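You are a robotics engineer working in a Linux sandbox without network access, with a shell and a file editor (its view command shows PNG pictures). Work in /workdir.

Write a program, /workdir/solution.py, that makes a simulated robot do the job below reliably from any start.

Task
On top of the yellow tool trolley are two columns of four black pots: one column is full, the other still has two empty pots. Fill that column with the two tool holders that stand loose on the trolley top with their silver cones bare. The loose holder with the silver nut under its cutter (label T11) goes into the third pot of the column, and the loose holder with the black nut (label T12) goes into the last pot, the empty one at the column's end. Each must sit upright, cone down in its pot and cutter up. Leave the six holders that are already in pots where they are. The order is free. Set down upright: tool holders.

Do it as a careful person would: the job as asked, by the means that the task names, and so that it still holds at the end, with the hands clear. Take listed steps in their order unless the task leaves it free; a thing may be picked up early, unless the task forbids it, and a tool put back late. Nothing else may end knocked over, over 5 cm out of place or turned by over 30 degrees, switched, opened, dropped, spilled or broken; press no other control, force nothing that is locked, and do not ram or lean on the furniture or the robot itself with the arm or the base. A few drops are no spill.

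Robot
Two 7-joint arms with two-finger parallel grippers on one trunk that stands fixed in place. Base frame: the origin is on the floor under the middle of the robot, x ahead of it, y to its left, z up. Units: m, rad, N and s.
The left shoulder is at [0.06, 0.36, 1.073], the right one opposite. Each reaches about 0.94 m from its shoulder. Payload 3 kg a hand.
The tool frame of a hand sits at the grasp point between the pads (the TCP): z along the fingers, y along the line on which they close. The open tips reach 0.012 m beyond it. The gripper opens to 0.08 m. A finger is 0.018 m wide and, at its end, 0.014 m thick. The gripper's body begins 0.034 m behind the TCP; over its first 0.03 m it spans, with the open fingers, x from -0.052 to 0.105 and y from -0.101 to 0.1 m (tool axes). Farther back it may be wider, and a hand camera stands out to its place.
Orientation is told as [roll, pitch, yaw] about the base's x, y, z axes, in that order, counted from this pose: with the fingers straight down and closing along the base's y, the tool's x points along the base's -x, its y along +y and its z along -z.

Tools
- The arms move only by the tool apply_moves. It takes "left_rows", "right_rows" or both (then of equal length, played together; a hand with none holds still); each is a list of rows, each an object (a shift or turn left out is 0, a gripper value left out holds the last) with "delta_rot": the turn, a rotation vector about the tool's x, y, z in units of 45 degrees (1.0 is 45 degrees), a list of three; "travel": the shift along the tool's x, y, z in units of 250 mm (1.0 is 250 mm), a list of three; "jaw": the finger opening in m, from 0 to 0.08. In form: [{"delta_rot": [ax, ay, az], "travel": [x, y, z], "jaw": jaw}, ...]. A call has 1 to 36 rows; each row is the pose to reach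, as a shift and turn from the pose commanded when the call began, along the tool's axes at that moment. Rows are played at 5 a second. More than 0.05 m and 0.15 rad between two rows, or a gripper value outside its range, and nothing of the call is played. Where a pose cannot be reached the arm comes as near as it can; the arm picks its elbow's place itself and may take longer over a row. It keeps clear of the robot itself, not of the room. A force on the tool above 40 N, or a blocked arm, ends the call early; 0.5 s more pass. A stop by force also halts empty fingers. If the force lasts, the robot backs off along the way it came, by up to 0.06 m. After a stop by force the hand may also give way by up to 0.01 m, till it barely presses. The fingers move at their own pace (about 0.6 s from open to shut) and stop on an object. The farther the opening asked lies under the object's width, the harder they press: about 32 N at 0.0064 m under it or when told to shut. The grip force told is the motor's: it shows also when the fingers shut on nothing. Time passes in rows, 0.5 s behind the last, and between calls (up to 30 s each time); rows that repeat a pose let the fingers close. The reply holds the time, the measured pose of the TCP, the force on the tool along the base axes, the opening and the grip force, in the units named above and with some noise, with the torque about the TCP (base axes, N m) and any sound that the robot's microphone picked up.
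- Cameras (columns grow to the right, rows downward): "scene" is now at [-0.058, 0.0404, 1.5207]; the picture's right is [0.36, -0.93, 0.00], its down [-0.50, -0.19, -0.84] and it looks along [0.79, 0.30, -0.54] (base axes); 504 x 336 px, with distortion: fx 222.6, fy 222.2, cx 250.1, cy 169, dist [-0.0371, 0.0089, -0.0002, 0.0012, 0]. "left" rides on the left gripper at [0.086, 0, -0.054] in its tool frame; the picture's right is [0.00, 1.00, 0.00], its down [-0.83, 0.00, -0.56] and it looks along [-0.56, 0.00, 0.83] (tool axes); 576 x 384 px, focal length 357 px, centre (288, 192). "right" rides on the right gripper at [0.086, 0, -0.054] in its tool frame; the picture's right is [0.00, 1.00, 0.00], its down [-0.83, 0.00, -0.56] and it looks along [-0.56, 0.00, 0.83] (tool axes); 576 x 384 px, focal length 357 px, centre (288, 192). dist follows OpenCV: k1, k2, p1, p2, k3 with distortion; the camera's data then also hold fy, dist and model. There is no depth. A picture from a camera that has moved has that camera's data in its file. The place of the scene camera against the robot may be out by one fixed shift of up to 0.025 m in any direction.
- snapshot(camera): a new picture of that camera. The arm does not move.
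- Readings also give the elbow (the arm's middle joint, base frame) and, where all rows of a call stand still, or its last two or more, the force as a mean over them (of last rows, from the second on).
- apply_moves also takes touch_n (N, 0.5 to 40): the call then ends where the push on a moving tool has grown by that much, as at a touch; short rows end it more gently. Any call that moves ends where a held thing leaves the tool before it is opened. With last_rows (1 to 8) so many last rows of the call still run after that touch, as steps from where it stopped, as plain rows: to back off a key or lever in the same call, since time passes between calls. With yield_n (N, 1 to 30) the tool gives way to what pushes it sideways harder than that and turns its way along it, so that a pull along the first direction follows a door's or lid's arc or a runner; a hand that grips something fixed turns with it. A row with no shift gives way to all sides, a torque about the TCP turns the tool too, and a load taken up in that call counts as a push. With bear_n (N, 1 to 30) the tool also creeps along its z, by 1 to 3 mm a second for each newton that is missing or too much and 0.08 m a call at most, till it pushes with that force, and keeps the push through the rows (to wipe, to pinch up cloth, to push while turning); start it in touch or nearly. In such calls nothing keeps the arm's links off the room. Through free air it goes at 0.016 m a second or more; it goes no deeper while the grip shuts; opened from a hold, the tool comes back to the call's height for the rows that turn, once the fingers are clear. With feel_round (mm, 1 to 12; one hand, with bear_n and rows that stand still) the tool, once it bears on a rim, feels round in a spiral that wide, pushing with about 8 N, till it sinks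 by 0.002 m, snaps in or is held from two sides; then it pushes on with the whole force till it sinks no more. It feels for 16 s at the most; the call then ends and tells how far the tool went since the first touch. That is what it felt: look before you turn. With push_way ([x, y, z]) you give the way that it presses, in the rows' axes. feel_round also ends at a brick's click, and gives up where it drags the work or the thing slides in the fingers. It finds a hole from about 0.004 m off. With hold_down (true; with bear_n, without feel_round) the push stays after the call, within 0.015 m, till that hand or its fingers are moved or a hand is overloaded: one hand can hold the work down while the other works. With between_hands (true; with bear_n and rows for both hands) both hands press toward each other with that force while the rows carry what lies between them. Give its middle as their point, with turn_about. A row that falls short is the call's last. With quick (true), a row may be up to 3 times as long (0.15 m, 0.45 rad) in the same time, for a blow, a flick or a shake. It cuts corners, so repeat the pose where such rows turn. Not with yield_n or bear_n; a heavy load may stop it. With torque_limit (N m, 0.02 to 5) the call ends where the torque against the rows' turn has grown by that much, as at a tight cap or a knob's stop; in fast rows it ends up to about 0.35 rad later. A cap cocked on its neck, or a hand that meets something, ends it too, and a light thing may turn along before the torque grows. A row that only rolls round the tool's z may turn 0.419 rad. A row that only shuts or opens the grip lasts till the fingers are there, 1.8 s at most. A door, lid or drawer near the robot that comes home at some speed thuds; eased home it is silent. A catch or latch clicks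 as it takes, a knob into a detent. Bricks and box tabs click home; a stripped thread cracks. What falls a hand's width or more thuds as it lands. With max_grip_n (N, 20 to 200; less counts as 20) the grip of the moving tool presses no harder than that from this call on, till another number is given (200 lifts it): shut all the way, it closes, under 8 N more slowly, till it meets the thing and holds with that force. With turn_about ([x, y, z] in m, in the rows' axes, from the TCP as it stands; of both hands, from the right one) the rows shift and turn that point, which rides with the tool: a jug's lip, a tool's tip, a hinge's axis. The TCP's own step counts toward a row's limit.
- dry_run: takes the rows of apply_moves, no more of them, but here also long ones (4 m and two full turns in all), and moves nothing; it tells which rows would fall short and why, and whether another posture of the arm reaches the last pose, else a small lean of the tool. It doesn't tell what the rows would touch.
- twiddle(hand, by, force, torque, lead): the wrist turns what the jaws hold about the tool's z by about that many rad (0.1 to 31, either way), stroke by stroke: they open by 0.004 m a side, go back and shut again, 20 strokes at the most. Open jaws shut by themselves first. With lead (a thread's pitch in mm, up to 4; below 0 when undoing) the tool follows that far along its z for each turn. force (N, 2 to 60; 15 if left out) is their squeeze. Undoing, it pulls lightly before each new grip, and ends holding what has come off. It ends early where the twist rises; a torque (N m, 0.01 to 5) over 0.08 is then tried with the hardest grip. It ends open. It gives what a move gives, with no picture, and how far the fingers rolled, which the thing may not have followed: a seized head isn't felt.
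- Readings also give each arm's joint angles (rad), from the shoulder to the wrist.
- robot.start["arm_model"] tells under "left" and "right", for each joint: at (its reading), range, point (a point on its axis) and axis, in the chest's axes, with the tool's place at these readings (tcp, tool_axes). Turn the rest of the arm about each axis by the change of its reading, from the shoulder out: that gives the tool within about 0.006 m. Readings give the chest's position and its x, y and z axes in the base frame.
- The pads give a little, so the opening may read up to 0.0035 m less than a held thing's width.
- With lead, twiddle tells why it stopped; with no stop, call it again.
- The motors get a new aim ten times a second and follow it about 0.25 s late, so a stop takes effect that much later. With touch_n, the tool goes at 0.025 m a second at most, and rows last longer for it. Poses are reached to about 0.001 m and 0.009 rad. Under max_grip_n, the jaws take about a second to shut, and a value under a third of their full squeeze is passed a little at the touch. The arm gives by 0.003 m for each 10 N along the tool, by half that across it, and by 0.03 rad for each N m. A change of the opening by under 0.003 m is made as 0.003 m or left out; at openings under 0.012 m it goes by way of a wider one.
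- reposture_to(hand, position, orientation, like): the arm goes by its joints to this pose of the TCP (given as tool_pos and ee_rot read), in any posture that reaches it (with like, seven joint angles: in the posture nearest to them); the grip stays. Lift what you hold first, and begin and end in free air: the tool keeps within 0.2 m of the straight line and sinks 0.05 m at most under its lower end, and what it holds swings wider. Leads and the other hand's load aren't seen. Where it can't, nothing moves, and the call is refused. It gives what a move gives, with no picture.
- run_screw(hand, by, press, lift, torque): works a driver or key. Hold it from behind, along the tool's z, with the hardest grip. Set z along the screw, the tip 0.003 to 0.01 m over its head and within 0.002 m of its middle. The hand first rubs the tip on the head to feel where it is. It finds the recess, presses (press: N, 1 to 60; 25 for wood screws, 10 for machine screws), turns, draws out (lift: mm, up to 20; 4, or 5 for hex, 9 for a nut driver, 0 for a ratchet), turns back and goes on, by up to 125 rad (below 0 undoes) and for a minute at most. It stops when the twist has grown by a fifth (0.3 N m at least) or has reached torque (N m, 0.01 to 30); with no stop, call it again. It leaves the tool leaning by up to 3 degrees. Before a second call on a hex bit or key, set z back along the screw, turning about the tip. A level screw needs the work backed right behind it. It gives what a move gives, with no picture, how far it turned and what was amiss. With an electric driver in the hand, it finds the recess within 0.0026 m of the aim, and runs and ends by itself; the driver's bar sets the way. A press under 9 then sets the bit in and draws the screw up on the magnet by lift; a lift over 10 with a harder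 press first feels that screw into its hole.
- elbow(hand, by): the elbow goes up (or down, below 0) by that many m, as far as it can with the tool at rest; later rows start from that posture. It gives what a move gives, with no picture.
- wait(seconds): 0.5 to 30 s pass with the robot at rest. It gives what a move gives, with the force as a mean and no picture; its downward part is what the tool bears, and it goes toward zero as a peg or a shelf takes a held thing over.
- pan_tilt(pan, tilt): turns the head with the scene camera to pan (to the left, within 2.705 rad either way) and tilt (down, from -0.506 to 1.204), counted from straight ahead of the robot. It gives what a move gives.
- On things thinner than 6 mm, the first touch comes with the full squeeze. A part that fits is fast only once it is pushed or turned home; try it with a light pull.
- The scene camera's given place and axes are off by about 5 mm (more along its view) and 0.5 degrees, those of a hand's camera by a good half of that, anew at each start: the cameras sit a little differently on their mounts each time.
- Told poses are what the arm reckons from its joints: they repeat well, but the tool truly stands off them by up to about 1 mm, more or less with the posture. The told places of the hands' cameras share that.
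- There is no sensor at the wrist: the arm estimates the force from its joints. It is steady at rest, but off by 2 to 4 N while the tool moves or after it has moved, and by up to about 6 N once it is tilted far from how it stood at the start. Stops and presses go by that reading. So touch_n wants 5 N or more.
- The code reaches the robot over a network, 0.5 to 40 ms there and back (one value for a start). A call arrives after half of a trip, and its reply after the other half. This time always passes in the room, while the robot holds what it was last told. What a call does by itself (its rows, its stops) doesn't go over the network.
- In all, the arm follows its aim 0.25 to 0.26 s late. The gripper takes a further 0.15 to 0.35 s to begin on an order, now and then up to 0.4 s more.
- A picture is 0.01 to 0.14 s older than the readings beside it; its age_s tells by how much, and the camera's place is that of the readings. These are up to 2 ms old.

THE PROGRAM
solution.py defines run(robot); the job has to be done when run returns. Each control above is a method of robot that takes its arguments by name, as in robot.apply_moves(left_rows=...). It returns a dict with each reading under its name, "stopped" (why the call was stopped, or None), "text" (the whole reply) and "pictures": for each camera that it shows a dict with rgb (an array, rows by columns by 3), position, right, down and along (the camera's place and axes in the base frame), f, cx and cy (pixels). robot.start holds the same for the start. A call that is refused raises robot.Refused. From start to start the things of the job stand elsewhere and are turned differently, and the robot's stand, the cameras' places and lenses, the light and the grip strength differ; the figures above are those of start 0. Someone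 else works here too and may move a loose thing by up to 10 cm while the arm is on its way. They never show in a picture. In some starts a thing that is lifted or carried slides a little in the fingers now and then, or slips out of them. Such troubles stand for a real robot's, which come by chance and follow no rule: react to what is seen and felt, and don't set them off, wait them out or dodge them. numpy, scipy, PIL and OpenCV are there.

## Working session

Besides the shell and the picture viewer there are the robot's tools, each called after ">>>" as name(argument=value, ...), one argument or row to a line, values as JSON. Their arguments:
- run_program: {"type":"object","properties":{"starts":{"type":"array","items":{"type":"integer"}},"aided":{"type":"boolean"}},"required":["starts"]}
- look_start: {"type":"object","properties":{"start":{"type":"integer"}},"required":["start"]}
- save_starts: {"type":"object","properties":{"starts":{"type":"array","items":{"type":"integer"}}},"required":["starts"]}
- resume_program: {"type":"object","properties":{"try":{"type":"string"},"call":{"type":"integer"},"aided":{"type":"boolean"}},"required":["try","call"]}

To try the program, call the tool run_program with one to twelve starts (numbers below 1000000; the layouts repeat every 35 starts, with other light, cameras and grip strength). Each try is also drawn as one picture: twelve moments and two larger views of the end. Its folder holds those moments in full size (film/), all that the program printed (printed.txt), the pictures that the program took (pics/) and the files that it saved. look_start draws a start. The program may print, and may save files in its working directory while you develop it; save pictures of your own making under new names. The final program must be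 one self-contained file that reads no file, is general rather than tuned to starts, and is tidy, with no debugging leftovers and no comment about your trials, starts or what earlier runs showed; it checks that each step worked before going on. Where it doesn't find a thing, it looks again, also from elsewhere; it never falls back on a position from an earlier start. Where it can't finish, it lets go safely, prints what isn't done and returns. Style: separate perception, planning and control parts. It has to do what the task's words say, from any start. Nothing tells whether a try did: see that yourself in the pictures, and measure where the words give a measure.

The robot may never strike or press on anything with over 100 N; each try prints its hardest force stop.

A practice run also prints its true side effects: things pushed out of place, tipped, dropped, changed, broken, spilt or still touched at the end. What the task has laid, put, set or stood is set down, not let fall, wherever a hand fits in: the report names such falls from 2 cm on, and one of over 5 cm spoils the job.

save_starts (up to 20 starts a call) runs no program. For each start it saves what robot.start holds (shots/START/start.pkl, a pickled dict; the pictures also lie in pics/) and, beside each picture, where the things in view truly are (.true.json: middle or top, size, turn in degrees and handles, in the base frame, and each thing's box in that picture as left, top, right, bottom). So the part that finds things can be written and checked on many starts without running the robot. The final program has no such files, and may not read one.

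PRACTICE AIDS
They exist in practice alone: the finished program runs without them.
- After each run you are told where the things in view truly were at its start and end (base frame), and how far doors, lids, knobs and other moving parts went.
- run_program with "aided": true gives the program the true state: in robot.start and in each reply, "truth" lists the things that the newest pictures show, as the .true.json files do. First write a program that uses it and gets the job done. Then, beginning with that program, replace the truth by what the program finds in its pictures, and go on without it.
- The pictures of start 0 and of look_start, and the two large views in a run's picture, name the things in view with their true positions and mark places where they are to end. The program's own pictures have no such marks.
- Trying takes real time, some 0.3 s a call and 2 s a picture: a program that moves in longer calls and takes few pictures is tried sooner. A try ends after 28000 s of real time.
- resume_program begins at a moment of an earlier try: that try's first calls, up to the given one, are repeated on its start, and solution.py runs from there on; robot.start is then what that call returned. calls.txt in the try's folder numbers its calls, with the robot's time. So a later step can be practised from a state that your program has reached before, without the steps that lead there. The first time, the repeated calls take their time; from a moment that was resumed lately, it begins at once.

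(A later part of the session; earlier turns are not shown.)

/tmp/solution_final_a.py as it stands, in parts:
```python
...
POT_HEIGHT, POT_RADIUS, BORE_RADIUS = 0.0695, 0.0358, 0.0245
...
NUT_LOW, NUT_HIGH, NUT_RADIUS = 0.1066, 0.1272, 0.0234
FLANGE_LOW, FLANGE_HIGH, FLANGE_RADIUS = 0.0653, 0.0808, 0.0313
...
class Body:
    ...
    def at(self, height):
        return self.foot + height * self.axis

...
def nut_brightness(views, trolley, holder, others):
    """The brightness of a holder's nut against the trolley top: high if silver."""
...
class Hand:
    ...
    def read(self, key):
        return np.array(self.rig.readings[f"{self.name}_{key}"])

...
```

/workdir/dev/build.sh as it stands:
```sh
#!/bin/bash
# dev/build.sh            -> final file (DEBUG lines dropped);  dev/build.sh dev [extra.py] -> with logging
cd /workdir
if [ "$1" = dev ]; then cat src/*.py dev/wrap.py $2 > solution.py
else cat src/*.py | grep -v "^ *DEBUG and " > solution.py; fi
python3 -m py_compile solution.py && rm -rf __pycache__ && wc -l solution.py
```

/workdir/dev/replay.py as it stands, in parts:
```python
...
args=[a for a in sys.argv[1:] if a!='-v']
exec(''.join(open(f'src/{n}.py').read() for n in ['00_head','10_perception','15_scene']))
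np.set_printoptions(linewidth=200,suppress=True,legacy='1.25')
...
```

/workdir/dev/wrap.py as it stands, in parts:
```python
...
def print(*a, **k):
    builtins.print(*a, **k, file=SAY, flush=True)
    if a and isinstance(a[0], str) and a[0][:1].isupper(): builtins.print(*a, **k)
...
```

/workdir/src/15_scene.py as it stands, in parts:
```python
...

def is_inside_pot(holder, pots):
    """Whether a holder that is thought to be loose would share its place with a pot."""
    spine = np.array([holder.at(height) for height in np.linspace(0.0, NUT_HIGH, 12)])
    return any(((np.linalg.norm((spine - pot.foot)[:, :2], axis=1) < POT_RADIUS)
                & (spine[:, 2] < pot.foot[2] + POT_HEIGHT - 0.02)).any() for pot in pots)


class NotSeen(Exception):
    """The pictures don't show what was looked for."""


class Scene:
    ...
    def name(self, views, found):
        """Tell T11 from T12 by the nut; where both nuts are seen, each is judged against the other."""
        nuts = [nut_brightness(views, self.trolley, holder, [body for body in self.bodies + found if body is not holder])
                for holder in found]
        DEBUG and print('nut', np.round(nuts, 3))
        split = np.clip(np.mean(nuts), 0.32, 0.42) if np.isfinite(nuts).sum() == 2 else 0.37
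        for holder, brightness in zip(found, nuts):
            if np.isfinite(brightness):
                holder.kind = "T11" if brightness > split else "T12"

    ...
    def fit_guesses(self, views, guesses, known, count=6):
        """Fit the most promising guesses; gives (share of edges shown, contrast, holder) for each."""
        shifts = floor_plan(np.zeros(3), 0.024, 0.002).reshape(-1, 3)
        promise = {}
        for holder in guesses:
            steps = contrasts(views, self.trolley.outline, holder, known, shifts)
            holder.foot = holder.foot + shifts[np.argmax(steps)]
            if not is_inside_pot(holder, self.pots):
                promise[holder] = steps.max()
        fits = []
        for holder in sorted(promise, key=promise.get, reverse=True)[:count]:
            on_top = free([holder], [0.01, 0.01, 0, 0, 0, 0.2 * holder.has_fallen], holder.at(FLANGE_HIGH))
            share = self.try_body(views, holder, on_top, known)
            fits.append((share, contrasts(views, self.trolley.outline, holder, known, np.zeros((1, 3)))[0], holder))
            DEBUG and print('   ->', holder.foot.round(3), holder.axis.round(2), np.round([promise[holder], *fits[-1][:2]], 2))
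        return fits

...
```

```bash
cd /workdir && export OMP_NUM_THREADS=1; tail -8 /tmp/mc/ra.txt | cut -c1-160; tail -6 /tmp/mc/rb.txt | cut -c1-160; pkill -f replay.py; sed "s#f'src/{n}.py'#f'/tmp/src_v3/{n}.py'#" dev/replay.py > /tmp/replay_old.py; (python3 /tmp/replay_old.py 010_start10 200 220; python3 /tmp/replay_old.py 010_start5 257 288) > /tmp/mc/old.txt 2>&1 & python3 dev/replay.py 010_start10 200 -v | tail -34 | cut -c1-170; python3 dev/replay.py 010_start5 257 288 -v | tail -28 | cut -c1-170; wait; cut -c1-170 /tmp/mc/old.txt
```

```text
#33 n4 3s | T11 [ 0.753 -0.382  0.86 ] err 14909.7 tilt 0/0  | T12 [ 0.446 -0.342  0.864] err 15054.6 tilt 0/0  
#58 n4 3s | T11 [ 0.738 -0.346  0.86 ] err 14895.4 tilt 0/0  | T12 [ 0.446 -0.342  0.864] err 15054.4 tilt 0/0  
#84 n4 2s | T11 [ 0.7   -0.268  0.865] err 14864.8 tilt 0/0 seated | T12 [ 0.446 -0.342  0.864] err 15054.4 tilt 0/0  
#109 n4 11s | T11 [ 0.7   -0.268  0.865] err 14864.9 tilt 0/0 seated | T12 [ 0.391 -0.26   0.812] err 15063.8 tilt 99/0  
#135 n4 3s | T11 [ 0.7   -0.268  0.865] err 14864.8 tilt 0/0 seated | T12 [ 0.465 -0.185  0.864] err 14946.5 tilt 0/0  
#160 n4 3s | T11 [ 0.7   -0.268  0.865] err 14864.8 tilt 0/0 seated | T12 [ 0.465 -0.185  0.864] err 14946.7 tilt 0/0  
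#185 n4 2s | T11 [ 0.7   -0.268  0.864] err 14864.7 tilt 0/0 seated | T12 [ 0.464 -0.186  0.864] err 14948.0 tilt 0/0  
#211 n4 1s | T11 [ 0.7   -0.268  0.865] err 14864.8 tilt 0/0 seated | T12 [ 0.59  -0.267  0.869] err 14923.9 tilt 0/0 seated 
#80 n4 4s | T11 [0.61  0.043 0.858] err 14727.6 tilt 0/0  | T12 [ 0.701 -0.037  0.862] err 14722.5 tilt 0/0  
#105 n4 4s | T11 [0.611 0.045 0.858] err 14726.5 tilt 0/0  | T12 [ 0.701 -0.037  0.862] err 14722.6 tilt 0/0  
#130 n4 3s | T11 [0.611 0.046 0.858] err 14725.4 tilt 0/0  | T12 [ 0.701 -0.037  0.862] err 14722.7 tilt 0/0  
#155 n4 3s | T11 [0.61  0.046 0.858] err 14726.3 tilt 0/0  | T12 [ 0.701 -0.037  0.862] err 14722.6 tilt 0/0  
#180 n4 4s | T11 [0.609 0.047 0.858] err 14726.4 tilt 0/0  | T12 [ 0.701 -0.037  0.862] err 14722.6 tilt 0/0  
#228 n4 1s | T11 [0.756 0.233 0.863] err 14527.2 tilt 0/0 seated | T12 [0.678 0.155 0.867] err 14615.9 tilt 0/0 seated 
   -> [0.823 0.201 0.78 ] [0. 0. 1.] [0.78 0.99 0.78]
   -> [0.608 0.107 0.78 ] [0. 0. 1.] [0.71 0.99 0.73]
   -> [0.841 0.521 0.78 ] [0. 0. 1.] [0.18 0.29 0.21]
   -> [0.913 0.501 0.78 ] [0. 0. 1.] [0.1  0.   0.12]
   -> [0.608 0.107 0.78 ] [0. 0. 1.] [0.71 0.99 0.73]
   -> [0.914 0.448 0.78 ] [0. 0. 1.] [0.2  0.34 0.28]
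   -> [0.841 0.521 0.78 ] [0. 0. 1.] [0.18 0.28 0.2 ]
   -> [0.913 0.501 0.78 ] [0. 0. 1.] [0.1  0.   0.12]
nut [0.589 0.285]
   -> [0.897 0.231 0.779] [0. 0. 1.] [0.23 0.28 0.24]
   -> [0.614 0.044 0.779] [0. 0. 1.] [0.19 0.15 0.22]
   -> [0.897 0.229 0.779] [0. 0. 1.] [0.18 0.27 0.23]
   -> [0.878 0.541 0.779] [0. 0. 1.] [0.17 0.21 0.14]
   -> [0.604 0.133 0.811] [ 0.19 -0.98  0.  ] [0.61 0.9  0.72]
   -> [0.604 0.133 0.811] [ 0.19 -0.98  0.  ] [0.61 0.9  0.72]
   -> [0.604 0.133 0.811] [ 0.19 -0.98  0.  ] [0.61 0.9  0.72]
   -> [0.603 0.135 0.824] [ 0.19 -0.97 -0.17] [0.57 0.72 0.63]
   -> [0.604 0.133 0.811] [ 0.19 -0.98  0.  ] [0.56 0.9  0.72]
   -> [0.604 0.133 0.811] [ 0.19 -0.98  0.  ] [0.56 0.9  0.72]
   -> [0.897 0.231 0.779] [0. 0. 1.] [0.25 0.3  0.24]
   -> [0.897 0.229 0.779] [0. 0. 1.] [0.18 0.24 0.23]
   -> [0.878 0.541 0.779] [0. 0. 1.] [0.17 0.21 0.14]
   -> [1.028 0.331 0.779] [0. 0. 1.] [0.15 0.3  0.17]
   -> [0.819 0.2   0.811] [0.93 0.37 0.  ] [0.75 0.91 0.75]
   -> [0.819 0.2   0.811] [0.93 0.36 0.  ] [0.66 0.89 0.74]
   -> [0.816 0.2   0.824] [ 0.92  0.35 -0.17] [0.65 0.73 0.68]
   -> [0.815 0.203 0.824] [ 0.94  0.3  -0.17] [0.65 0.72 0.67]
   -> [0.956 0.249 0.811] [-0.95 -0.31  0.  ] [0.64 0.87 0.66]
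   -> [0.954 0.254 0.811] [-0.93 -0.37  0.  ] [0.64 0.86 0.65]
nut [0.149 0.439]
#200 n4 20s | T11 [0.892 0.228 0.81 ] err 0.9 tilt 91/90  | T12 [0.62  0.051 0.811] err 0.3 tilt 90/90  
   -> [0.992 0.431 0.779] [0. 0. 1.] [0.17 0.12 0.11]
   -> [0.988 0.466 0.779] [0. 0. 1.] [0.14 0.27 0.15]
   -> [1.022 0.426 0.779] [0. 0. 1.] [0.14 0.08 0.07]
nut [0.496 0.251]
   -> [1.011 0.374 0.779] [0. 0. 1.] [0.22 0.27 0.28]
   -> [1.034 0.389 0.779] [0. 0. 1.] [0.19 0.18 0.13]
   -> [1.009 0.446 0.779] [0. 0. 1.] [0.12 0.35 0.14]
   -> [0.928 0.528 0.779] [0. 0. 1.] [0.11 0.13 0.12]
   -> [0.737 0.499 0.811] [-0.93  0.36  0.  ] [0.27 0.43 0.26]
   -> [0.724 0.618 0.824] [-0.51 -0.85 -0.17] [0.26 0.28 0.23]
   -> [0.744 0.468 0.811] [-0.68  0.74  0.  ] [0.25 0.13 0.15]
   -> [0.712 0.625 0.824] [-0.34 -0.93 -0.17] [0.25 0.36 0.23]
   -> [0.724 0.617 0.811] [-0.52 -0.86  0.  ] [0.24 0.27 0.23]
   -> [0.73  0.61  0.811] [-0.62 -0.78  0.  ] [0.24 0.27 0.25]
nut [0.507]
#257 n4 11s | T11 [0.752 0.238 0.863] err 0.5 tilt 0/0 seated | T12 MISSING [(0.167, [0.557, -0.051, 0.811], 90)]
   -> [1.034 0.351 0.779] [0. 0. 1.] [0.23 0.29 0.27]
   -> [1.013 0.372 0.779] [0. 0. 1.] [0.21 0.26 0.27]
   -> [1.003 0.452 0.779] [0. 0. 1.] [0.13 0.36 0.14]
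   -> [0.945 0.51  0.779] [0. 0. 1.] [0.12 0.14 0.11]
   -> [0.713 0.625 0.824] [-0.34 -0.93 -0.17] [0.25 0.33 0.23]
   -> [0.659 0.402 0.811] [-0.77  0.64  0.  ] [0.25 0.28 0.19]
   -> [0.724 0.616 0.811] [-0.54 -0.84  0.  ] [0.25 0.25 0.22]
   -> [0.563 0.328 0.811] [-0.96  0.29  0.  ] [0.25 0.28 0.22]
   -> [0.725 0.617 0.824] [-0.52 -0.84 -0.17] [0.24 0.29 0.22]
   -> [0.745 0.469 0.811] [-0.67  0.74  0.  ] [0.24 0.14 0.15]
nut [0.504]
#288 n4 11s | T11 [0.752 0.238 0.863] err 0.5 tilt 0/0 seated | T12 MISSING [(0.167, [0.557, -0.051, 0.811], 90)]
#200 n4 12s | T11 [0.892 0.228 0.81 ] err 0.9 tilt 91/90  | T12 [0.62  0.051 0.811] err 0.3 tilt 90/90  
#220 n4 12s | T11 [0.892 0.228 0.81 ] err 1.2 tilt 92/90  | T12 [0.62  0.051 0.811] err 0.5 tilt 90/90  
#257 n4 6s | T11 [0.752 0.238 0.863] err 0.5 tilt 0/0 seated | T12 MISSING [(0.167, [0.557, -0.051, 0.811], 90)]
#288 n4 6s | T11 [0.752 0.238 0.863] err 0.5 tilt 0/0 seated | T12 MISSING [(0.167, [0.557, -0.051, 0.811], 90)]
```

```bash
cd /workdir && export OMP_NUM_THREADS=1; python3 dev/replay.py 010_start10 -v 33 58 68 76 87 97 105 122 132 140 151 161 169 200 | tail -26 | cut -c1-170
```

```text
   -> [0.818 0.199 0.811] [0.93 0.36 0.  ] [0.56 0.89 0.68]
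   -> [0.949 0.26  0.824] [-0.87 -0.46 -0.17] [0.56 0.66 0.56]
nut [0.168 0.398]
#169 n4 11s | T11 [0.891 0.228 0.811] err 0.7 tilt 91/90  | T12 [0.595 0.175 0.933] err 0.6 tilt 0/0  
   -> [0.897 0.231 0.78 ] [0. 0. 1.] [0.26 0.27 0.25]
   -> [0.612 0.045 0.78 ] [0. 0. 1.] [0.2  0.11 0.19]
   -> [0.878 0.541 0.78 ] [0. 0. 1.] [0.19 0.2  0.14]
   -> [0.897 0.229 0.78 ] [0. 0. 1.] [0.17 0.25 0.23]
   -> [0.819 0.199 0.811] [0.93 0.37 0.  ] [0.73 0.9  0.75]
   -> [0.819 0.2   0.811] [0.93 0.36 0.  ] [0.67 0.89 0.75]
   -> [0.816 0.2   0.824] [ 0.92  0.34 -0.17] [0.67 0.74 0.68]
   -> [0.956 0.248 0.811] [-0.95 -0.3   0.  ] [0.64 0.87 0.65]
   -> [0.815 0.203 0.824] [ 0.94  0.3  -0.17] [0.64 0.72 0.67]
   -> [0.954 0.253 0.811] [-0.93 -0.37  0.  ] [0.64 0.86 0.64]
   -> [1.012 0.345 0.78 ] [0. 0. 1.] [0.21 0.24 0.25]
   -> [0.612 0.045 0.78 ] [0. 0. 1.] [0.2  0.11 0.2 ]
   -> [0.878 0.541 0.78 ] [0. 0. 1.] [0.18 0.2  0.14]
   -> [1.029 0.33  0.78 ] [0. 0. 1.] [0.16 0.29 0.17]
   -> [0.819 0.199 0.811] [0.93 0.37 0.  ] [0.64 0.91 0.75]
   -> [0.604 0.133 0.811] [ 0.19 -0.98  0.  ] [0.62 0.9  0.72]
   -> [0.604 0.133 0.811] [ 0.19 -0.98  0.  ] [0.61 0.91 0.72]
   -> [0.819 0.2   0.811] [0.93 0.36 0.  ] [0.58 0.9  0.75]
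   -> [0.603 0.135 0.824] [ 0.19 -0.97 -0.17] [0.56 0.73 0.62]
   -> [0.604 0.133 0.811] [ 0.19 -0.98  0.  ] [0.56 0.89 0.72]
nut [  nan 0.441]
#200 n4 19s | T11 [0.892 0.228 0.81 ] err 0.8 tilt 91/90  | T12 MISSING [(0.158, [0.893, 0.228, 0.81], 90), (0.167, [0.62, 0.051, 0.811], 90)]
```

```bash
cd /workdir && export OMP_NUM_THREADS=1 && python3 - <<'EOF'
s=open('src/15_scene.py').read()
a=s.index('def is_inside_pot'); b=s.index('class NotSeen')
s=s[:a]+'''def clashes(holder, body):
    """Whether a holder that is thought to be loose would share its place with a pot or another holder."""
    if body.kind != "pot":
        return np.linalg.norm(holder.at(FLANGE_HIGH) - body.at(FLANGE_HIGH)) < 0.04
    spine = np.array([holder.at(height) for height in np.linspace(0.0, NUT_HIGH, 12)]) - body.foot
    return ((np.linalg.norm(spine[:, :2], axis=1) < POT_RADIUS) & (spine[:, 2] < POT_HEIGHT - 0.02)).any()


'''+s[b:]
old="            if not is_inside_pot(holder, self.pots):\n"
assert old in s
s=s.replace(old,"            if not any(clashes(holder, body) for body in known):\n")
old='''        nuts = [nut_brightness(views, self.trolley, holder, [body for body in self.bodies + found if body is not holder])
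                for holder in found]
'''
assert old in s
s=s.replace(old,'''        bodies = self.bodies + found
        nuts = [nut_brightness(views, self.trolley, holder, [body for body in bodies if body is not holder])
                for holder in found]
''')
open('src/15_scene.py','w').write(s)
EOF
(for r in 013_start35 013_start36 013_start37 013_start38 013_start39 013_start40 013_start41 013_start43 013_start44 013_start45 013_start46 011_start14 011_start15 011_start18 011_start19 011_start20 011_start21 011_start22 011_start23 011_start24; do echo == $r; python3 dev/replay.py $r -v | grep -v "^   ->"; done > /tmp/mc/ra.txt 2>&1 &); python3 dev/replay.py 010_start10 | cut -c1-150; sleep 100; grep -c "^#" /tmp/mc/ra.txt; grep -c == /tmp/mc/ra.txt; grep MISSING /tmp/mc/ra.txt; grep nut /tmp/mc/ra.txt | tr '\n' ' '
```

```text
#33 n4 12s | T11 [0.891 0.228 0.811] err 0.8 tilt 91/90  | T12 [0.609 0.107 0.863] err 0.5 tilt 0/0  
#58 n4 13s | T11 [0.891 0.228 0.811] err 0.8 tilt 91/90  | T12 [0.595 0.175 0.933] err 0.5 tilt 0/0  
#68 n3 10s | T11 [0.892 0.229 0.81 ] err 0.9 tilt 91/90  | T12 [0.595 0.175 0.932] err 0.7 tilt 0/0  
#76 n4 13s | T11 [0.891 0.228 0.811] err 0.6 tilt 91/90  | T12 [0.595 0.175 0.932] err 0.8 tilt 0/0  
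#87 n4 13s | T11 [0.891 0.228 0.811] err 0.8 tilt 91/90  | T12 [0.595 0.175 0.932] err 0.6 tilt 0/0  
#97 n3 10s | T11 [0.891 0.228 0.81 ] err 0.9 tilt 91/90  | T12 [0.595 0.175 0.932] err 0.9 tilt 0/0  
#105 n4 13s | T11 [0.891 0.228 0.811] err 0.8 tilt 91/90  | T12 [0.595 0.175 0.932] err 0.7 tilt 0/0  
#122 n4 13s | T11 [0.891 0.228 0.81 ] err 0.9 tilt 91/90  | T12 [0.595 0.175 0.932] err 0.7 tilt 0/0  
#132 n3 9s | T11 [0.892 0.228 0.811] err 0.6 tilt 91/90  | T12 [0.595 0.175 0.932] err 0.7 tilt 0/0  
#140 n4 13s | T11 [0.892 0.228 0.811] err 0.4 tilt 91/90  | T12 [0.595 0.175 0.932] err 0.7 tilt 0/0  
#151 n4 13s | T11 [0.891 0.228 0.811] err 0.6 tilt 91/90  | T12 [0.595 0.175 0.932] err 0.6 tilt 0/0  
#161 n3 10s | T11 [0.892 0.228 0.811] err 0.4 tilt 90/90  | T12 [0.595 0.175 0.932] err 0.6 tilt 0/0  
#169 n4 13s | T11 [0.891 0.228 0.811] err 0.7 tilt 91/90  | T12 [0.595 0.175 0.933] err 0.6 tilt 0/0  
#200 n4 22s | T11 [0.892 0.228 0.81 ] err 0.8 tilt 91/90  | T12 [0.62  0.051 0.811] err 0.5 tilt 90/90  
#220 n4 22s | T11 [0.892 0.228 0.81 ] err 1.1 tilt 92/90  | T12 [0.619 0.051 0.811] err 0.7 tilt 90/90  
#248 n4 13s | T11 [0.892 0.228 0.81 ] err 1.0 tilt 92/90  | T12 [0.64  0.063 0.863] err 0.3 tilt 0/0  
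#287 n4 12s | T11 [0.892 0.228 0.81 ] err 1.1 tilt 91/90  | T12 [0.59  0.209 0.868] err 1.9 tilt 0/0 seated 
#306 n4 12s | T11 [0.892 0.228 0.811] err 1.1 tilt 91/90  | T12 [0.59  0.209 0.868] err 1.8 tilt 0/0 seated 
#326 n4 12s | T11 [0.892 0.228 0.81 ] err 0.9 tilt 91/90  | T12 [0.59  0.209 0.868] err 1.8 tilt 0/0 seated 
#336 n3 9s | T11 [0.892 0.228 0.81 ] err 0.8 tilt 91/90  | T12 [0.59  0.209 0.868] err 1.8 tilt 0/0 seated 
#354 n3 9s | T11 [0.892 0.228 0.81 ] err 0.7 tilt 91/90  | T12 [0.59  0.209 0.868] err 1.9 tilt 0/0 seated 
#381 n3 9s | T11 [0.751 0.164 0.811] err 0.6 tilt 91/90  | T12 [0.59  0.209 0.868] err 1.9 tilt 0/0 seated 
#408 n3 2s | T11 [0.745 0.156 0.859] err 0.6 tilt 0/0  | T12 [0.59  0.209 0.868] err 1.9 tilt 0/0 seated 
#435 n3 1s | T11 [0.668 0.287 0.864] err 1.2 tilt 0/0 seated | T12 [0.59  0.209 0.868] err 1.9 tilt 0/0 seated 
43
20
nut [0.578 0.293] nut [0.654 0.292] nut [0.645 0.264] nut [0.703 0.25 ] nut [0.713 0.251] nut [0.709 0.313] nut [0.586 0.278] nut [0.659 0.299] nut [0.654 0.251] nut [0.496 0.298] nut [0.533 0.299] nut [0.522 0.245] nut [0.555 0.254] nut [0.644 0.232] nut [0.641 0.237] nut [0.569 0.248] nut [0.568 0.218] nut [0.629 0.217] nut [0.624 0.218] nut [0.627 0.227] nut [0.624 0.244] nut [0.586 0.268] nut [0.655 0.268] nut [0.656 0.261] nut [0.264 0.555] nut [0.508 0.261] nut [0.513 0.261] nut [0.515 0.262] nut [0.508 0.224] nut [0.519 0.257] nut [0.553 0.251] nut [0.557 0.239] nut [0.569 0.24 ] nut [0.604 0.253] nut [0.607 0.252] nut [0.637 0.251] nut [0.632 0.245] nut [0.632 0.243] nut [0.581 0.227] nut [0.672 0.233] nut [0.67  0.251] nut [0.314 0.574] nut [0.308 0.545] nut [0.555 0.26 ] nut [0.613 0.243] nut [0.701 0.261] nut [0.565 0.28 ] nut [0.56  0.229] nut [0.503 0.291] nut [0.498 0.278] nut [0.542 0.281] nut [0.53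  0.226] nut [0.221 0.849] nut [0.646 0.236] nut [0.593 0.225] nut [0.703 0.262] nut [0.612 0.273] nut [0.61  0.268] nut [0.608 0.259] nut [0.708 0.266] nut [0.536 0.261] nut [0.607 0.273] nut [0.603 0.25 ] 
```

```bash
cd /workdir && dev/build.sh dev && rm -rf /tmp/src_v4 && cp -r src /tmp/src_v4
```

```text
1606 solution.py
```

>>> resume_program(
  try="014_start30",
  call=30,
)

```text
start 30: the program ran to its end; ended at 499 s after 178 calls; force stops 0; side effects: none; picture: runs/017_start30/film.png
truly, at the start (base frame, m): tool holder middle [0.881, -0.092, 0.858], turned 39.0 degrees; tool trolley pot top [0.863, 0.08, 0.784], turned 180.0 degrees; tool holder middle [0.718, -0.034, 0.863], turned 139.0 degrees; tool trolley pot top [0.753, 0.08, 0.784], turned 180.0 degrees; tool holder middle [0.753, 0.22, 0.877], turned 180.0 degrees; tool holder middle [0.863, 0.22, 0.872], turned 180.0 degrees; tool holder middle [0.973, 0.22, 0.868], turned 180.0 degrees; tool holder middle [0.973, 0.08, 0.863], turned 180.0 degrees
truly, at the end (base frame, m): tool holder middle [0.865, 0.081, 0.863], turned -98.0 degrees; tool trolley pot top [0.863, 0.08, 0.784], turned 180.0 degrees; tool holder middle [0.754, 0.08, 0.868], turned 140.0 degrees; tool trolley pot top [0.753, 0.08, 0.784], turned 180.0 degrees
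Looking again, since the holder slipped.
Looking again, since the holder slipped.
Done: T11 and T12 sit in their pots.
```

```bash
cd /workdir && dev/build.sh && grep -n "DEBUG\|open(\|pickle\|truth" solution.py; awk 'length>120{print FNR": "length}' solution.py; md5sum solution.py; cp solution.py /tmp/solution_final_b.py
```

```text
1559 solution.py
77219bbe8647d87e6b864cb220c274e6  solution.py
```

>>> run_program(
  starts=[47,48,49,50,51,52,53,54,55,56,57,58],
)

```text
start 47: the program ran to its end; ended at 223 s after 117 calls; force stops 0; side effects: none; picture: runs/018_start47/film.png
truly, at the start (base frame, m): tool holder middle [0.9, 0.128, 0.858], turned 153.0 degrees; tool trolley pot top [0.757, 0.233, 0.784], turned -135.0 degrees; tool holder middle [0.686, 0.035, 0.863], turned 173.0 degrees; tool trolley pot top [0.679, 0.156, 0.784], turned -135.0 degrees; tool holder middle [0.58, 0.255, 0.877], turned -135.0 degrees; tool holder middle [0.658, 0.332, 0.872], turned -135.0 degrees; tool holder middle [0.735, 0.41, 0.868], turned -135.0 degrees; tool holder middle [0.834, 0.311, 0.863], turned -135.0 degrees; tool holder middle [0.813, 0.488, 0.863], turned -135.0 degrees
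truly, at the end (base frame, m): tool holder middle [0.757, 0.233, 0.863], turned -131.0 degrees; tool trolley pot top [0.757, 0.233, 0.784], turned -135.0 degrees; tool holder middle [0.679, 0.156, 0.868], turned 175.0 degrees; tool trolley pot top [0.679, 0.156, 0.784], turned -135.0 degrees
Looking again, since the holder slipped.
Looking again, since the holder slipped.
Done: T11 and T12 sit in their pots.

start 48: the program ran to its end; ended at 138 s after 69 calls; force stops 0; side effects: none; picture: runs/018_start48/film.png
truly, at the start (base frame, m): tool holder middle [0.802, 0.02, 0.858], turned -123.0 degrees; tool trolley pot top [0.898, 0.205, 0.784], turned 135.0 degrees; tool holder middle [0.632, 0.255, 0.863], turned -160.0 degrees; tool trolley pot top [0.82, 0.283, 0.784], turned 135.0 degrees
truly, at the end (base frame, m): tool holder middle [0.898, 0.205, 0.863], turned -110.0 degrees; tool trolley pot top [0.898, 0.205, 0.784], turned 135.0 degrees; tool holder middle [0.821, 0.283, 0.868], turned -147.0 degrees; tool trolley pot top [0.82, 0.283, 0.784], turned 135.0 degrees
Done: T11 and T12 sit in their pots.

start 49: the program ran to its end; ended at 140 s after 68 calls; force stops 0; side effects: none; picture: runs/018_start49/film.png
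truly, at the start (base frame, m): tool holder middle [0.909, 0.113, 0.858], turned 56.0 degrees; tool trolley pot top [0.742, 0.248, 0.784], turned -135.0 degrees; tool holder middle [0.695, 0.026, 0.863], turned 179.0 degrees; tool trolley pot top [0.665, 0.17, 0.784], turned -135.0 degrees; tool holder middle [0.566, 0.269, 0.877], turned -135.0 degrees; tool holder middle [0.643, 0.347, 0.872], turned -135.0 degrees; tool holder middle [0.721, 0.424, 0.868], turned -135.0 degrees; tool holder middle [0.799, 0.502, 0.863], turned -135.0 degrees; tool holder middle [0.82, 0.325, 0.863], turned -135.0 degrees
truly, at the end (base frame, m): tool holder middle [0.742, 0.248, 0.863], turned 155.0 degrees; tool trolley pot top [0.742, 0.248, 0.784], turned -135.0 degrees; tool holder middle [0.665, 0.171, 0.868], turned -177.0 degrees; tool trolley pot top [0.665, 0.17, 0.784], turned -135.0 degrees
Done: T11 and T12 sit in their pots.

start 50: the program ran to its end; ended at 188 s after 94 calls; force stops 0; side effects: none; picture: runs/018_start50/film.png
truly, at the start (base frame, m): tool holder middle [0.848, 0.168, 0.858], turned -156.0 degrees; tool trolley pot top [0.683, 0.301, 0.784], turned -135.0 degrees; tool holder middle [0.658, -0.002, 0.863], turned 171.0 degrees; tool holder middle [0.506, 0.322, 0.877], turned -135.0 degrees; tool holder middle [0.584, 0.4, 0.872], turned -135.0 degrees; tool holder middle [0.662, 0.478, 0.868], turned -135.0 degrees; tool holder middle [0.761, 0.379, 0.863], turned -135.0 degrees; tool holder middle [0.74, 0.556, 0.863], turned -135.0 degrees; tool holder middle [0.839, 0.457, 0.881], turned -135.0 degrees
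truly, at the end (base frame, m): tool holder middle [0.684, 0.3, 0.863], turned -60.0 degrees; tool trolley pot top [0.683, 0.301, 0.784], turned -135.0 degrees; tool holder middle [0.606, 0.223, 0.868], turned -179.0 degrees; tool holder middle [0.506, 0.322, 0.877], turned -135.0 degrees; tool holder middle [0.584, 0.4, 0.872], turned -135.0 degrees
Looking again, since the holder slipped.
Done: T11 and T12 sit in their pots.

start 51: the program ran to its end; ended at 136 s after 69 calls; force stops 0; side effects: none; picture: runs/018_start51/film.png
truly, at the start (base frame, m): tool holder middle [0.938, 0.161, 0.858], turned 65.0 degrees; tool trolley pot top [0.82, 0.171, 0.784], turned -135.0 degrees; tool holder middle [0.721, 0.024, 0.863], turned -79.0 degrees; tool trolley pot top [0.742, 0.093, 0.784], turned -135.0 degrees; tool holder middle [0.643, 0.192, 0.877], turned -135.0 degrees; tool holder middle [0.72, 0.27, 0.872], turned -135.0 degrees; tool holder middle [0.798, 0.347, 0.868], turned -135.0 degrees; tool holder middle [0.876, 0.425, 0.863], turned -135.0 degrees
truly, at the end (base frame, m): tool holder middle [0.82, 0.172, 0.863], turned 112.0 degrees; tool trolley pot top [0.82, 0.171, 0.784], turned -135.0 degrees; tool holder middle [0.742, 0.094, 0.868], turned -79.0 degrees; tool trolley pot top [0.742, 0.093, 0.784], turned -135.0 degrees
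Done: T11 and T12 sit in their pots.

start 52: the program ran to its end; ended at 573 s after 246 calls; force stops 0; side effects: holder tipped; picture: runs/018_start52/film.png
truly, at the start (base frame, m): tool holder middle [0.904, 0.132, 0.858], turned -109.0 degrees; tool trolley pot top [0.756, 0.233, 0.784], turned -135.0 degrees; tool holder middle [0.701, -0.037, 0.863], turned -178.0 degrees; tool trolley pot top [0.678, 0.155, 0.784], turned -135.0 degrees; tool holder middle [0.579, 0.254, 0.877], turned -135.0 degrees; tool holder middle [0.657, 0.332, 0.872], turned -135.0 degrees; tool holder middle [0.735, 0.41, 0.868], turned -135.0 degrees; tool holder middle [0.834, 0.311, 0.863], turned -135.0 degrees; tool holder middle [0.812, 0.487, 0.863], turned -135.0 degrees; tool holder middle [0.911, 0.388, 0.881], turned -135.0 degrees
truly, at the end (base frame, m): tool holder middle [1.071, -0.178, 0.232], turned -167.0 degrees; tool trolley pot top [0.756, 0.233, 0.784], turned -135.0 degrees; tool holder middle [0.678, 0.156, 0.868], turned -174.0 degrees; tool trolley pot top [0.678, 0.155, 0.784], turned -135.0 degrees
Looking again, since the holder slipped.
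Looking again, since the holder slipped.
Looking again, since the holder slipped.
Looking again, since the holder slipped.
Stopping, since T11 could not be found.
Not done: T11 is not in its pot.

start 53: the program ran to its end; ended at 195 s after 97 calls; force stops 0; side effects: none; picture: runs/018_start53/film.png
truly, at the start (base frame, m): tool holder middle [0.92, 0.209, 0.858], turned -168.0 degrees; tool trolley pot top [0.742, 0.318, 0.784], turned -135.0 degrees; tool holder middle [0.786, 0.071, 0.863], turned 140.0 degrees; tool trolley pot top [0.665, 0.24, 0.784], turned -135.0 degrees; tool holder middle [0.566, 0.339, 0.877], turned -135.0 degrees; tool holder middle [0.643, 0.417, 0.872], turned -135.0 degrees; tool holder middle [0.721, 0.495, 0.868], turned -135.0 degrees
truly, at the end (base frame, m): tool holder middle [0.743, 0.318, 0.863], turned -105.0 degrees; tool trolley pot top [0.742, 0.318, 0.784], turned -135.0 degrees; tool holder middle [0.665, 0.241, 0.868], turned 151.0 degrees; tool trolley pot top [0.665, 0.24, 0.784], turned -135.0 degrees; tool holder middle [0.566, 0.339, 0.877], turned -135.0 degrees
Looking again, since the holder slipped.
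Done: T11 and T12 sit in their pots.

start 54: the program ran to its end; ended at 174 s after 91 calls; force stops 0; side effects: none; picture: runs/018_start54/film.png
truly, at the start (base frame, m): tool holder middle [0.826, 0.322, 0.858], turned -152.0 degrees; tool trolley pot top [0.724, 0.337, 0.784], turned -135.0 degrees; tool holder middle [0.577, 0.133, 0.863], turned 90.0 degrees; tool trolley pot top [0.646, 0.259, 0.784], turned -135.0 degrees; tool holder middle [0.547, 0.358, 0.877], turned -135.0 degrees; tool holder middle [0.625, 0.436, 0.872], turned -135.0 degrees; tool holder middle [0.703, 0.513, 0.868], turned -135.0 degrees; tool holder middle [0.802, 0.414, 0.863], turned -135.0 degrees; tool holder middle [0.781, 0.591, 0.863], turned -135.0 degrees
truly, at the end (base frame, m): tool holder middle [0.724, 0.337, 0.863], turned -137.0 degrees; tool trolley pot top [0.724, 0.337, 0.784], turned -135.0 degrees; tool holder middle [0.645, 0.258, 0.868], turned 100.0 degrees; tool trolley pot top [0.646, 0.259, 0.784], turned -135.0 degrees; tool holder middle [0.547, 0.358, 0.877], turned -135.0 degrees; tool holder middle [0.625, 0.436, 0.872], turned -135.0 degrees
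Looking again, since the holder slipped.
Looking again, since the holder slipped.
Done: T11 and T12 sit in their pots.

start 55: the program ran to its end; ended at 141 s after 70 calls; force stops 0; side effects: none; picture: runs/018_start55/film.png
truly, at the start (base frame, m): tool holder middle [0.686, 0.034, 0.858], turned 108.0 degrees; tool trolley pot top [0.81, 0.222, 0.784], turned 135.0 degrees; tool holder middle [0.622, 0.327, 0.863], turned -60.0 degrees; tool trolley pot top [0.733, 0.3, 0.784], turned 135.0 degrees; tool holder middle [0.832, 0.399, 0.877], turned 135.0 degrees
truly, at the end (base frame, m): tool holder middle [0.811, 0.222, 0.863], turned 114.0 degrees; tool trolley pot top [0.81, 0.222, 0.784], turned 135.0 degrees; tool holder middle [0.733, 0.3, 0.868], turned -58.0 degrees; tool trolley pot top [0.733, 0.3, 0.784], turned 135.0 degrees
Done: T11 and T12 sit in their pots.

start 56: the program ran to its end; ended at 138 s after 70 calls; force stops 0; side effects: none; picture: runs/018_start56/film.png
truly, at the start (base frame, m): tool holder middle [0.817, 0.243, 0.858], turned -89.0 degrees; tool trolley pot top [0.665, 0.284, 0.784], turned -135.0 degrees; tool holder middle [0.574, 0.04, 0.863], turned 112.0 degrees; tool trolley pot top [0.588, 0.206, 0.784], turned -135.0 degrees; tool holder middle [0.489, 0.305, 0.877], turned -135.0 degrees; tool holder middle [0.566, 0.383, 0.872], turned -135.0 degrees; tool holder middle [0.644, 0.46, 0.868], turned -135.0 degrees; tool holder middle [0.743, 0.361, 0.863], turned -135.0 degrees; tool holder middle [0.722, 0.538, 0.863], turned -135.0 degrees; tool holder middle [0.821, 0.439, 0.881], turned -135.0 degrees
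truly, at the end (base frame, m): tool holder middle [0.666, 0.284, 0.863], turned -59.0 degrees; tool trolley pot top [0.665, 0.284, 0.784], turned -135.0 degrees; tool holder middle [0.588, 0.207, 0.868], turned 117.0 degrees; tool holder middle [0.566, 0.383, 0.872], turned -135.0 degrees; tool holder middle [0.489, 0.305, 0.877], turned -135.0 degrees; tool holder middle [0.644, 0.46, 0.868], turned -135.0 degrees
Done: T11 and T12 sit in their pots.

start 57: the program ran to its end; ended at 185 s after 94 calls; force stops 0; side effects: none; picture: runs/018_start57/film.png
truly, at the start (base frame, m): tool holder middle [0.911, -0.149, 0.858], turned -85.0 degrees; tool trolley pot top [0.875, 0.03, 0.784], turned 180.0 degrees; tool holder middle [0.638, -0.062, 0.863], turned 71.0 degrees; tool trolley pot top [0.765, 0.03, 0.784], turned 180.0 degrees; tool holder middle [0.765, 0.17, 0.877], turned 180.0 degrees; tool holder middle [0.875, 0.17, 0.872], turned 180.0 degrees; tool holder middle [0.985, 0.17, 0.868], turned 180.0 degrees
truly, at the end (base frame, m): tool holder middle [0.876, 0.03, 0.863], turned -64.0 degrees; tool trolley pot top [0.875, 0.03, 0.784], turned 180.0 degrees; tool holder middle [0.766, 0.03, 0.868], turned 55.0 degrees; tool trolley pot top [0.765, 0.03, 0.784], turned 180.0 degrees
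Looking again, since the holder slipped.
Done: T11 and T12 sit in their pots.

start 58: the program ran to its end; ended at 140 s after 69 calls; force stops 0; side effects: none; picture: runs/018_start58/film.png
truly, at the start (base frame, m): tool holder middle [0.791, 0.254, 0.858], turned 78.0 degrees; tool trolley pot top [0.701, 0.288, 0.784], turned -135.0 degrees; tool holder middle [0.579, 0.071, 0.863], turned -24.0 degrees; tool holder middle [0.602, 0.387, 0.872], turned -135.0 degrees; tool holder middle [0.525, 0.31, 0.877], turned -135.0 degrees; tool holder middle [0.68, 0.465, 0.868], turned -135.0 degrees; tool holder middle [0.758, 0.543, 0.863], turned -135.0 degrees; tool holder middle [0.779, 0.366, 0.863], turned -135.0 degrees; tool holder middle [0.857, 0.444, 0.881], turned -135.0 degrees
truly, at the end (base frame, m): tool holder middle [0.702, 0.288, 0.863], turned 96.0 degrees; tool trolley pot top [0.701, 0.288, 0.784], turned -135.0 degrees; tool holder middle [0.624, 0.211, 0.868], turned -23.0 degrees; tool holder middle [0.525, 0.31, 0.877], turned -135.0 degrees; tool holder middle [0.602, 0.387, 0.872], turned -135.0 degrees
Done: T11 and T12 sit in their pots.
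```

View /workdir/runs/018_start52/film.png

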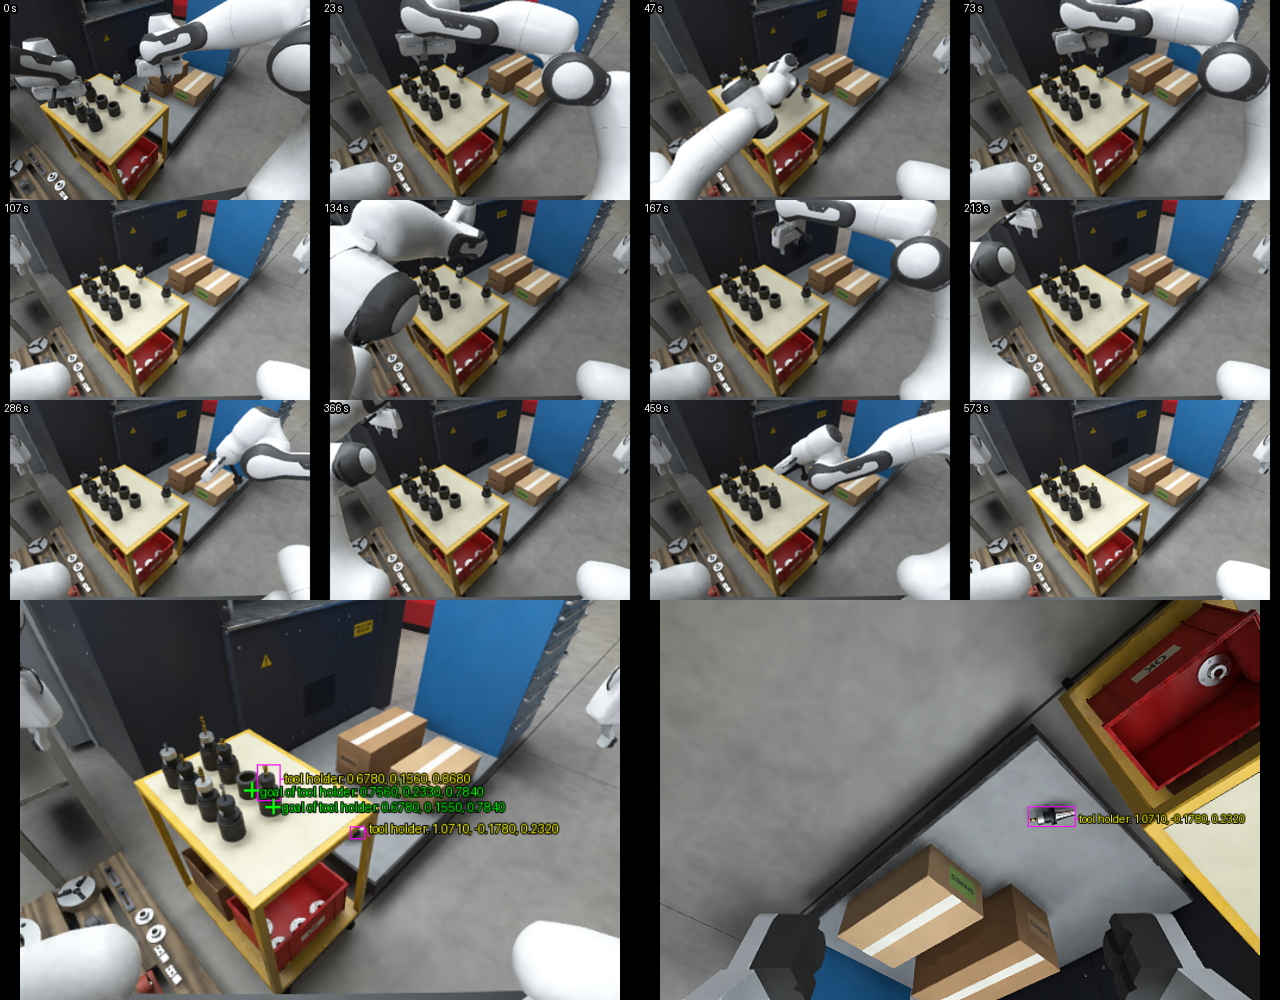

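```bash
cd /workdir && cat runs/018_start52/calls.txt | awk '{printf "%s:%s:%s  ", $1,$2,substr($4,1,5)}' | fold -w 220; echo; ls runs/018_start52/pics/*.png | xargs -n1 basename | tr '\n' ' '
```

```text
1:1.5:apply  2:3.1:repos  3:4.8:apply  4:6.8:repos  5:7.9:pan_t  6:7.9:snaps  7:11.8:apply  8:11.8:snaps  9:14.9:apply  10:14.9:snaps  11:18.1:repos  12:22.6:apply  13:22.6:snaps  14:25.6:apply  15:25.6:snaps  16:28.6:re
pos  17:40.4:repos  18:40.4:dry_r  19:42.3:apply  20:42.3:snaps  21:45.2:apply  22:45.2:snaps  23:47.1:apply  24:47.2:snaps  25:48.3:apply  26:50.3:apply  27:51.8:apply  28:53.7:apply  29:55.2:apply  30:56.9:apply  31:60
.4:repos  32:63.0:apply  33:63.0:snaps  34:66.0:apply  35:66.0:snaps  36:68.5:repos  37:72.7:apply  38:72.7:snaps  39:74.6:apply  40:74.7:snaps  41:77.6:repos  42:87.6:repos  43:87.7:dry_r  44:89.5:apply  45:89.5:snaps  
46:91.9:apply  47:91.9:snaps  48:94.0:apply  49:94.0:snaps  50:96.2:apply  51:97.9:apply  52:99.9:apply  53:101.4:apply  54:103.1:apply  55:106.6:repos  56:109.1:apply  57:109.2:snaps  58:112.1:apply  59:112.1:snaps  60:
114.8:repos  61:119.1:apply  62:119.1:snaps  63:121.1:apply  64:121.1:snaps  65:124.1:repos  66:133.6:repos  67:133.7:dry_r  68:135.4:apply  69:135.4:snaps  70:137.7:apply  71:137.7:snaps  72:139.8:apply  73:139.8:snaps 
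 74:141.0:apply  75:142.8:apply  76:144.3:apply  77:146.0:apply  78:147.5:apply  79:149.2:apply  80:152.8:repos  81:155.5:apply  82:155.5:snaps  83:158.2:apply  84:158.2:snaps  85:160.9:repos  86:165.2:apply  87:165.3:sn
aps  88:167.2:apply  89:167.2:snaps  90:170.1:repos  91:185.1:apply  92:185.2:snaps  93:187.7:apply  94:187.7:snaps  95:189.9:repos  96:193.7:apply  97:193.7:snaps  98:196.2:apply  99:196.2:snaps  100:198.9:repos  101:21
3.0:apply  102:213.0:snaps  103:215.6:apply  104:215.6:snaps  105:218.7:repos  106:223.6:apply  107:223.7:snaps  108:225.6:apply  109:225.6:snaps  110:227.3:apply  111:230.0:repos  112:244.5:apply  113:244.5:snaps  114:2
47.1:apply  115:247.1:snaps  116:249.7:apply  117:249.7:snaps  118:252.7:repos  119:256.9:apply  120:256.9:snaps  121:258.7:apply  122:258.7:snaps  123:260.6:apply  124:260.6:snaps  125:263.4:repos  126:286.4:repos  127:
286.5:dry_r  128:288.2:apply  129:288.2:snaps  130:290.5:apply  131:290.5:snaps  132:292.6:apply  133:292.6:snaps  134:293.9:apply  135:295.8:apply  136:297.5:apply  137:299.6:apply  138:301.1:apply  139:302.8:apply  140
:307.1:repos  141:309.6:apply  142:309.6:snaps  143:312.4:apply  144:312.4:snaps  145:314.9:repos  146:319.1:apply  147:319.1:snaps  148:321.1:apply  149:321.1:snaps  150:324.1:repos  151:338.8:apply  152:338.8:snaps  15
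3:341.3:apply  154:341.3:snaps  155:343.4:repos  156:347.1:apply  157:347.1:snaps  158:349.7:apply  159:349.7:snaps  160:352.5:repos  161:366.4:apply  162:366.4:snaps  163:369.0:apply  164:369.0:snaps  165:372.1:repos  1
66:377.0:apply  167:377.0:snaps  168:378.8:apply  169:378.8:snaps  170:380.5:apply  171:383.2:repos  172:397.8:apply  173:397.8:snaps  174:400.4:apply  175:400.4:snaps  176:403.0:apply  177:403.0:snaps  178:405.9:repos  
179:410.2:apply  180:410.2:snaps  181:412.0:apply  182:412.0:snaps  183:413.9:apply  184:413.9:snaps  185:416.7:repos  186:435.9:repos  187:435.9:dry_r  188:437.6:apply  189:437.6:snaps  190:440.0:apply  191:440.0:snaps 
 192:442.1:apply  193:442.1:snaps  194:444.3:apply  195:446.2:apply  196:448.8:apply  197:453.5:apply  198:455.0:apply  199:457.3:apply  200:459.0:apply  201:462.0:repos  202:464.6:apply  203:464.6:snaps  204:467.6:apply
  205:467.6:snaps  206:470.1:repos  207:474.3:apply  208:474.3:snaps  209:476.2:apply  210:476.2:snaps  211:479.2:repos  212:492.6:apply  213:492.6:snaps  214:495.2:apply  215:495.2:snaps  216:498.0:repos  217:501.9:appl
y  218:502.0:snaps  219:504.5:apply  220:504.5:snaps  221:507.1:repos  222:521.6:apply  223:521.6:snaps  224:524.1:apply  225:524.1:snaps  226:528.0:repos  227:532.8:apply  228:532.8:snaps  229:534.7:apply  230:534.7:sna
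ps  231:536.4:apply  232:539.0:repos  233:553.7:apply  234:553.7:snaps  235:556.2:apply  236:556.2:snaps  237:558.8:apply  238:558.8:snaps  239:562.5:repos  240:566.7:apply  241:566.7:snaps  242:568.5:apply  243:568.5:sn
aps  244:570.4:apply  245:570.4:snaps  246:573.1:repos  
000_left.png 000_right.png 000_scene.png 007_scene.png 009_left.png 012_left.png 016_right.png 018_right.png 025_left.png 027_left.png 030_left.png 041_left.png 044_left.png 048_right.png 050_right.png 056_left.png 058_left.png 061_left.png 071_left.png 073_left.png 077_right.png 080_right.png 086_left.png 088_left.png 090_left.png 101_left.png 104_left.png 107_right.png 110_right.png 114_left.png 116_left.png 119_right.png 122_right.png 126_left.png 128_left.png 131_right.png 134_right.png 139_left.png 141_left.png 143_left.png 146_right.png 149_right.png 151_right.png 157_right.png 159_right.png 161_right.png 171_left.png 173_left.png 177_right.png 179_right.png 183_left.png 185_left.png 188_right.png 190_right.png 194_left.png 196_left.png 199_right.png 201_right.png 206_left.png 208_left.png 210_left.png 213_right.png 215_right.png 217_right.png 223_right.png 225_right.png 227_right.png 238_left.png 240_left.png 243_right.png 245_right.png 249_left.png 251_left.png 254_right.png 256_right.png 260_left.png 262_left.png 265_right.png 267_right.png 272_left.png 274_left.png 276_left.png 279_right.png 281_right.png 283_right.png 
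```

```bash
cd /workdir && cat > solution.py <<'EOF'
def run(robot):
    def show(r):
        print(r.get("time_s"), r.get("stopped"), r.get("left_tool_pos"), r.get("left_gripper_width"), r.get("sound"),
              [(t["centre"], t["tilt"]) for t in r.get("truth") or [] if "centre" in t and t["size"][2] == 0.158])
    show(robot.start)
    print(robot.start["text"][-400:])
    for _ in range(4):
        show(robot.snapshot(camera="left"))
        show(robot.wait(seconds=0.5))
    show(robot.snapshot(camera="scene"))
EOF
```

```text
(no output)
```

>>> resume_program(
  try="018_start52",
  call=76,
  aided=true,
)

```text
start 52: the program ran to its end; ended at 148 s after 9 calls; force stops 0; side effects: holder tipped; picture: runs/019_start52/film.png
truly, at the start (base frame, m): tool holder middle [0.904, 0.132, 0.858], turned -109.0 degrees; tool trolley pot top [0.756, 0.233, 0.784], turned -135.0 degrees; tool holder middle [0.701, -0.037, 0.863], turned -178.0 degrees; tool trolley pot top [0.678, 0.155, 0.784], turned -135.0 degrees; tool holder middle [0.579, 0.254, 0.877], turned -135.0 degrees; tool holder middle [0.657, 0.332, 0.872], turned -135.0 degrees; tool holder middle [0.735, 0.41, 0.868], turned -135.0 degrees; tool holder middle [0.834, 0.311, 0.863], turned -135.0 degrees; tool holder middle [0.812, 0.487, 0.863], turned -135.0 degrees; tool holder middle [0.911, 0.388, 0.881], turned -135.0 degrees
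truly, at the end (base frame, m): tool holder middle [1.071, -0.178, 0.232], turned -167.0 degrees; tool holder middle [0.701, -0.037, 0.863], turned -178.0 degrees; tool trolley pot top [0.678, 0.155, 0.784], turned -135.0 degrees; tool holder middle [0.834, 0.311, 0.863], turned -135.0 degrees; tool holder middle [0.911, 0.388, 0.881], turned -135.0 degrees; tool holder middle [0.812, 0.487, 0.863], turned -135.0 degrees
144.3 stopped in row 5 (left hand): the held thing left the tool; the commanded pose is now the measured one [0.9037, 0.1384, 0.9802] 0.0062 None [([0.923, 0.006, 0.781], 178), ([0.834, 0.311, 0.863], 0), ([0.812, 0.487, 0.863], 0)]
s: [-0.412, -0.658, 0.0, 2.304, -0.002, 1.494, -0.41]
right_elbow: [-0.0572, -0.3089, 1.3729]
left joints allow a turn about the tool's z of: [5.061, -1.222]
chest position: [0.0001, -0.0, 1.073]
chest axes: [[1.0, 0.0, -0.0001], [0.0, 1.0, 0.0], [0.0001, 0.0, 1.0]]
head pan, tilt: [-0.002, 0.75]
stopped in row 5 (left hand): the held thing left the tool; the commanded pose is now the measured one
None None None None None [([0.924, 0.003, 0.778], 167), ([0.834, 0.311, 0.863], 0)]
145.3 None [0.9037, 0.1384, 0.9804] 0.0 None [([1.044, -0.19, 0.231], 99), ([0.834, 0.311, 0.863], 0)]
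None None None None None [([1.045, -0.19, 0.231], 99), ([0.834, 0.311, 0.863], 0)]
146.4 None [0.9037, 0.1384, 0.9804] 0.0 None [([1.071, -0.178, 0.232], 90), ([0.834, 0.311, 0.863], 0)]
None None None None None [([1.071, -0.178, 0.232], 90), ([0.834, 0.311, 0.863], 0)]
147.4 None [0.9037, 0.1384, 0.9804] 0.0 None [([1.071, -0.178, 0.232], 90), ([0.834, 0.311, 0.863], 0)]
None None None None None [([1.071, -0.178, 0.232], 90), ([0.834, 0.311, 0.863], 0)]
148.4 None [0.9037, 0.1384, 0.9804] 0.0 None [([1.071, -0.178, 0.232], 90), ([0.834, 0.311, 0.863], 0)]
None None None None None [([1.071, -0.178, 0.232], 90), ([0.834, 0.311, 0.863], 0), ([0.812, 0.487, 0.863], 0)]
```

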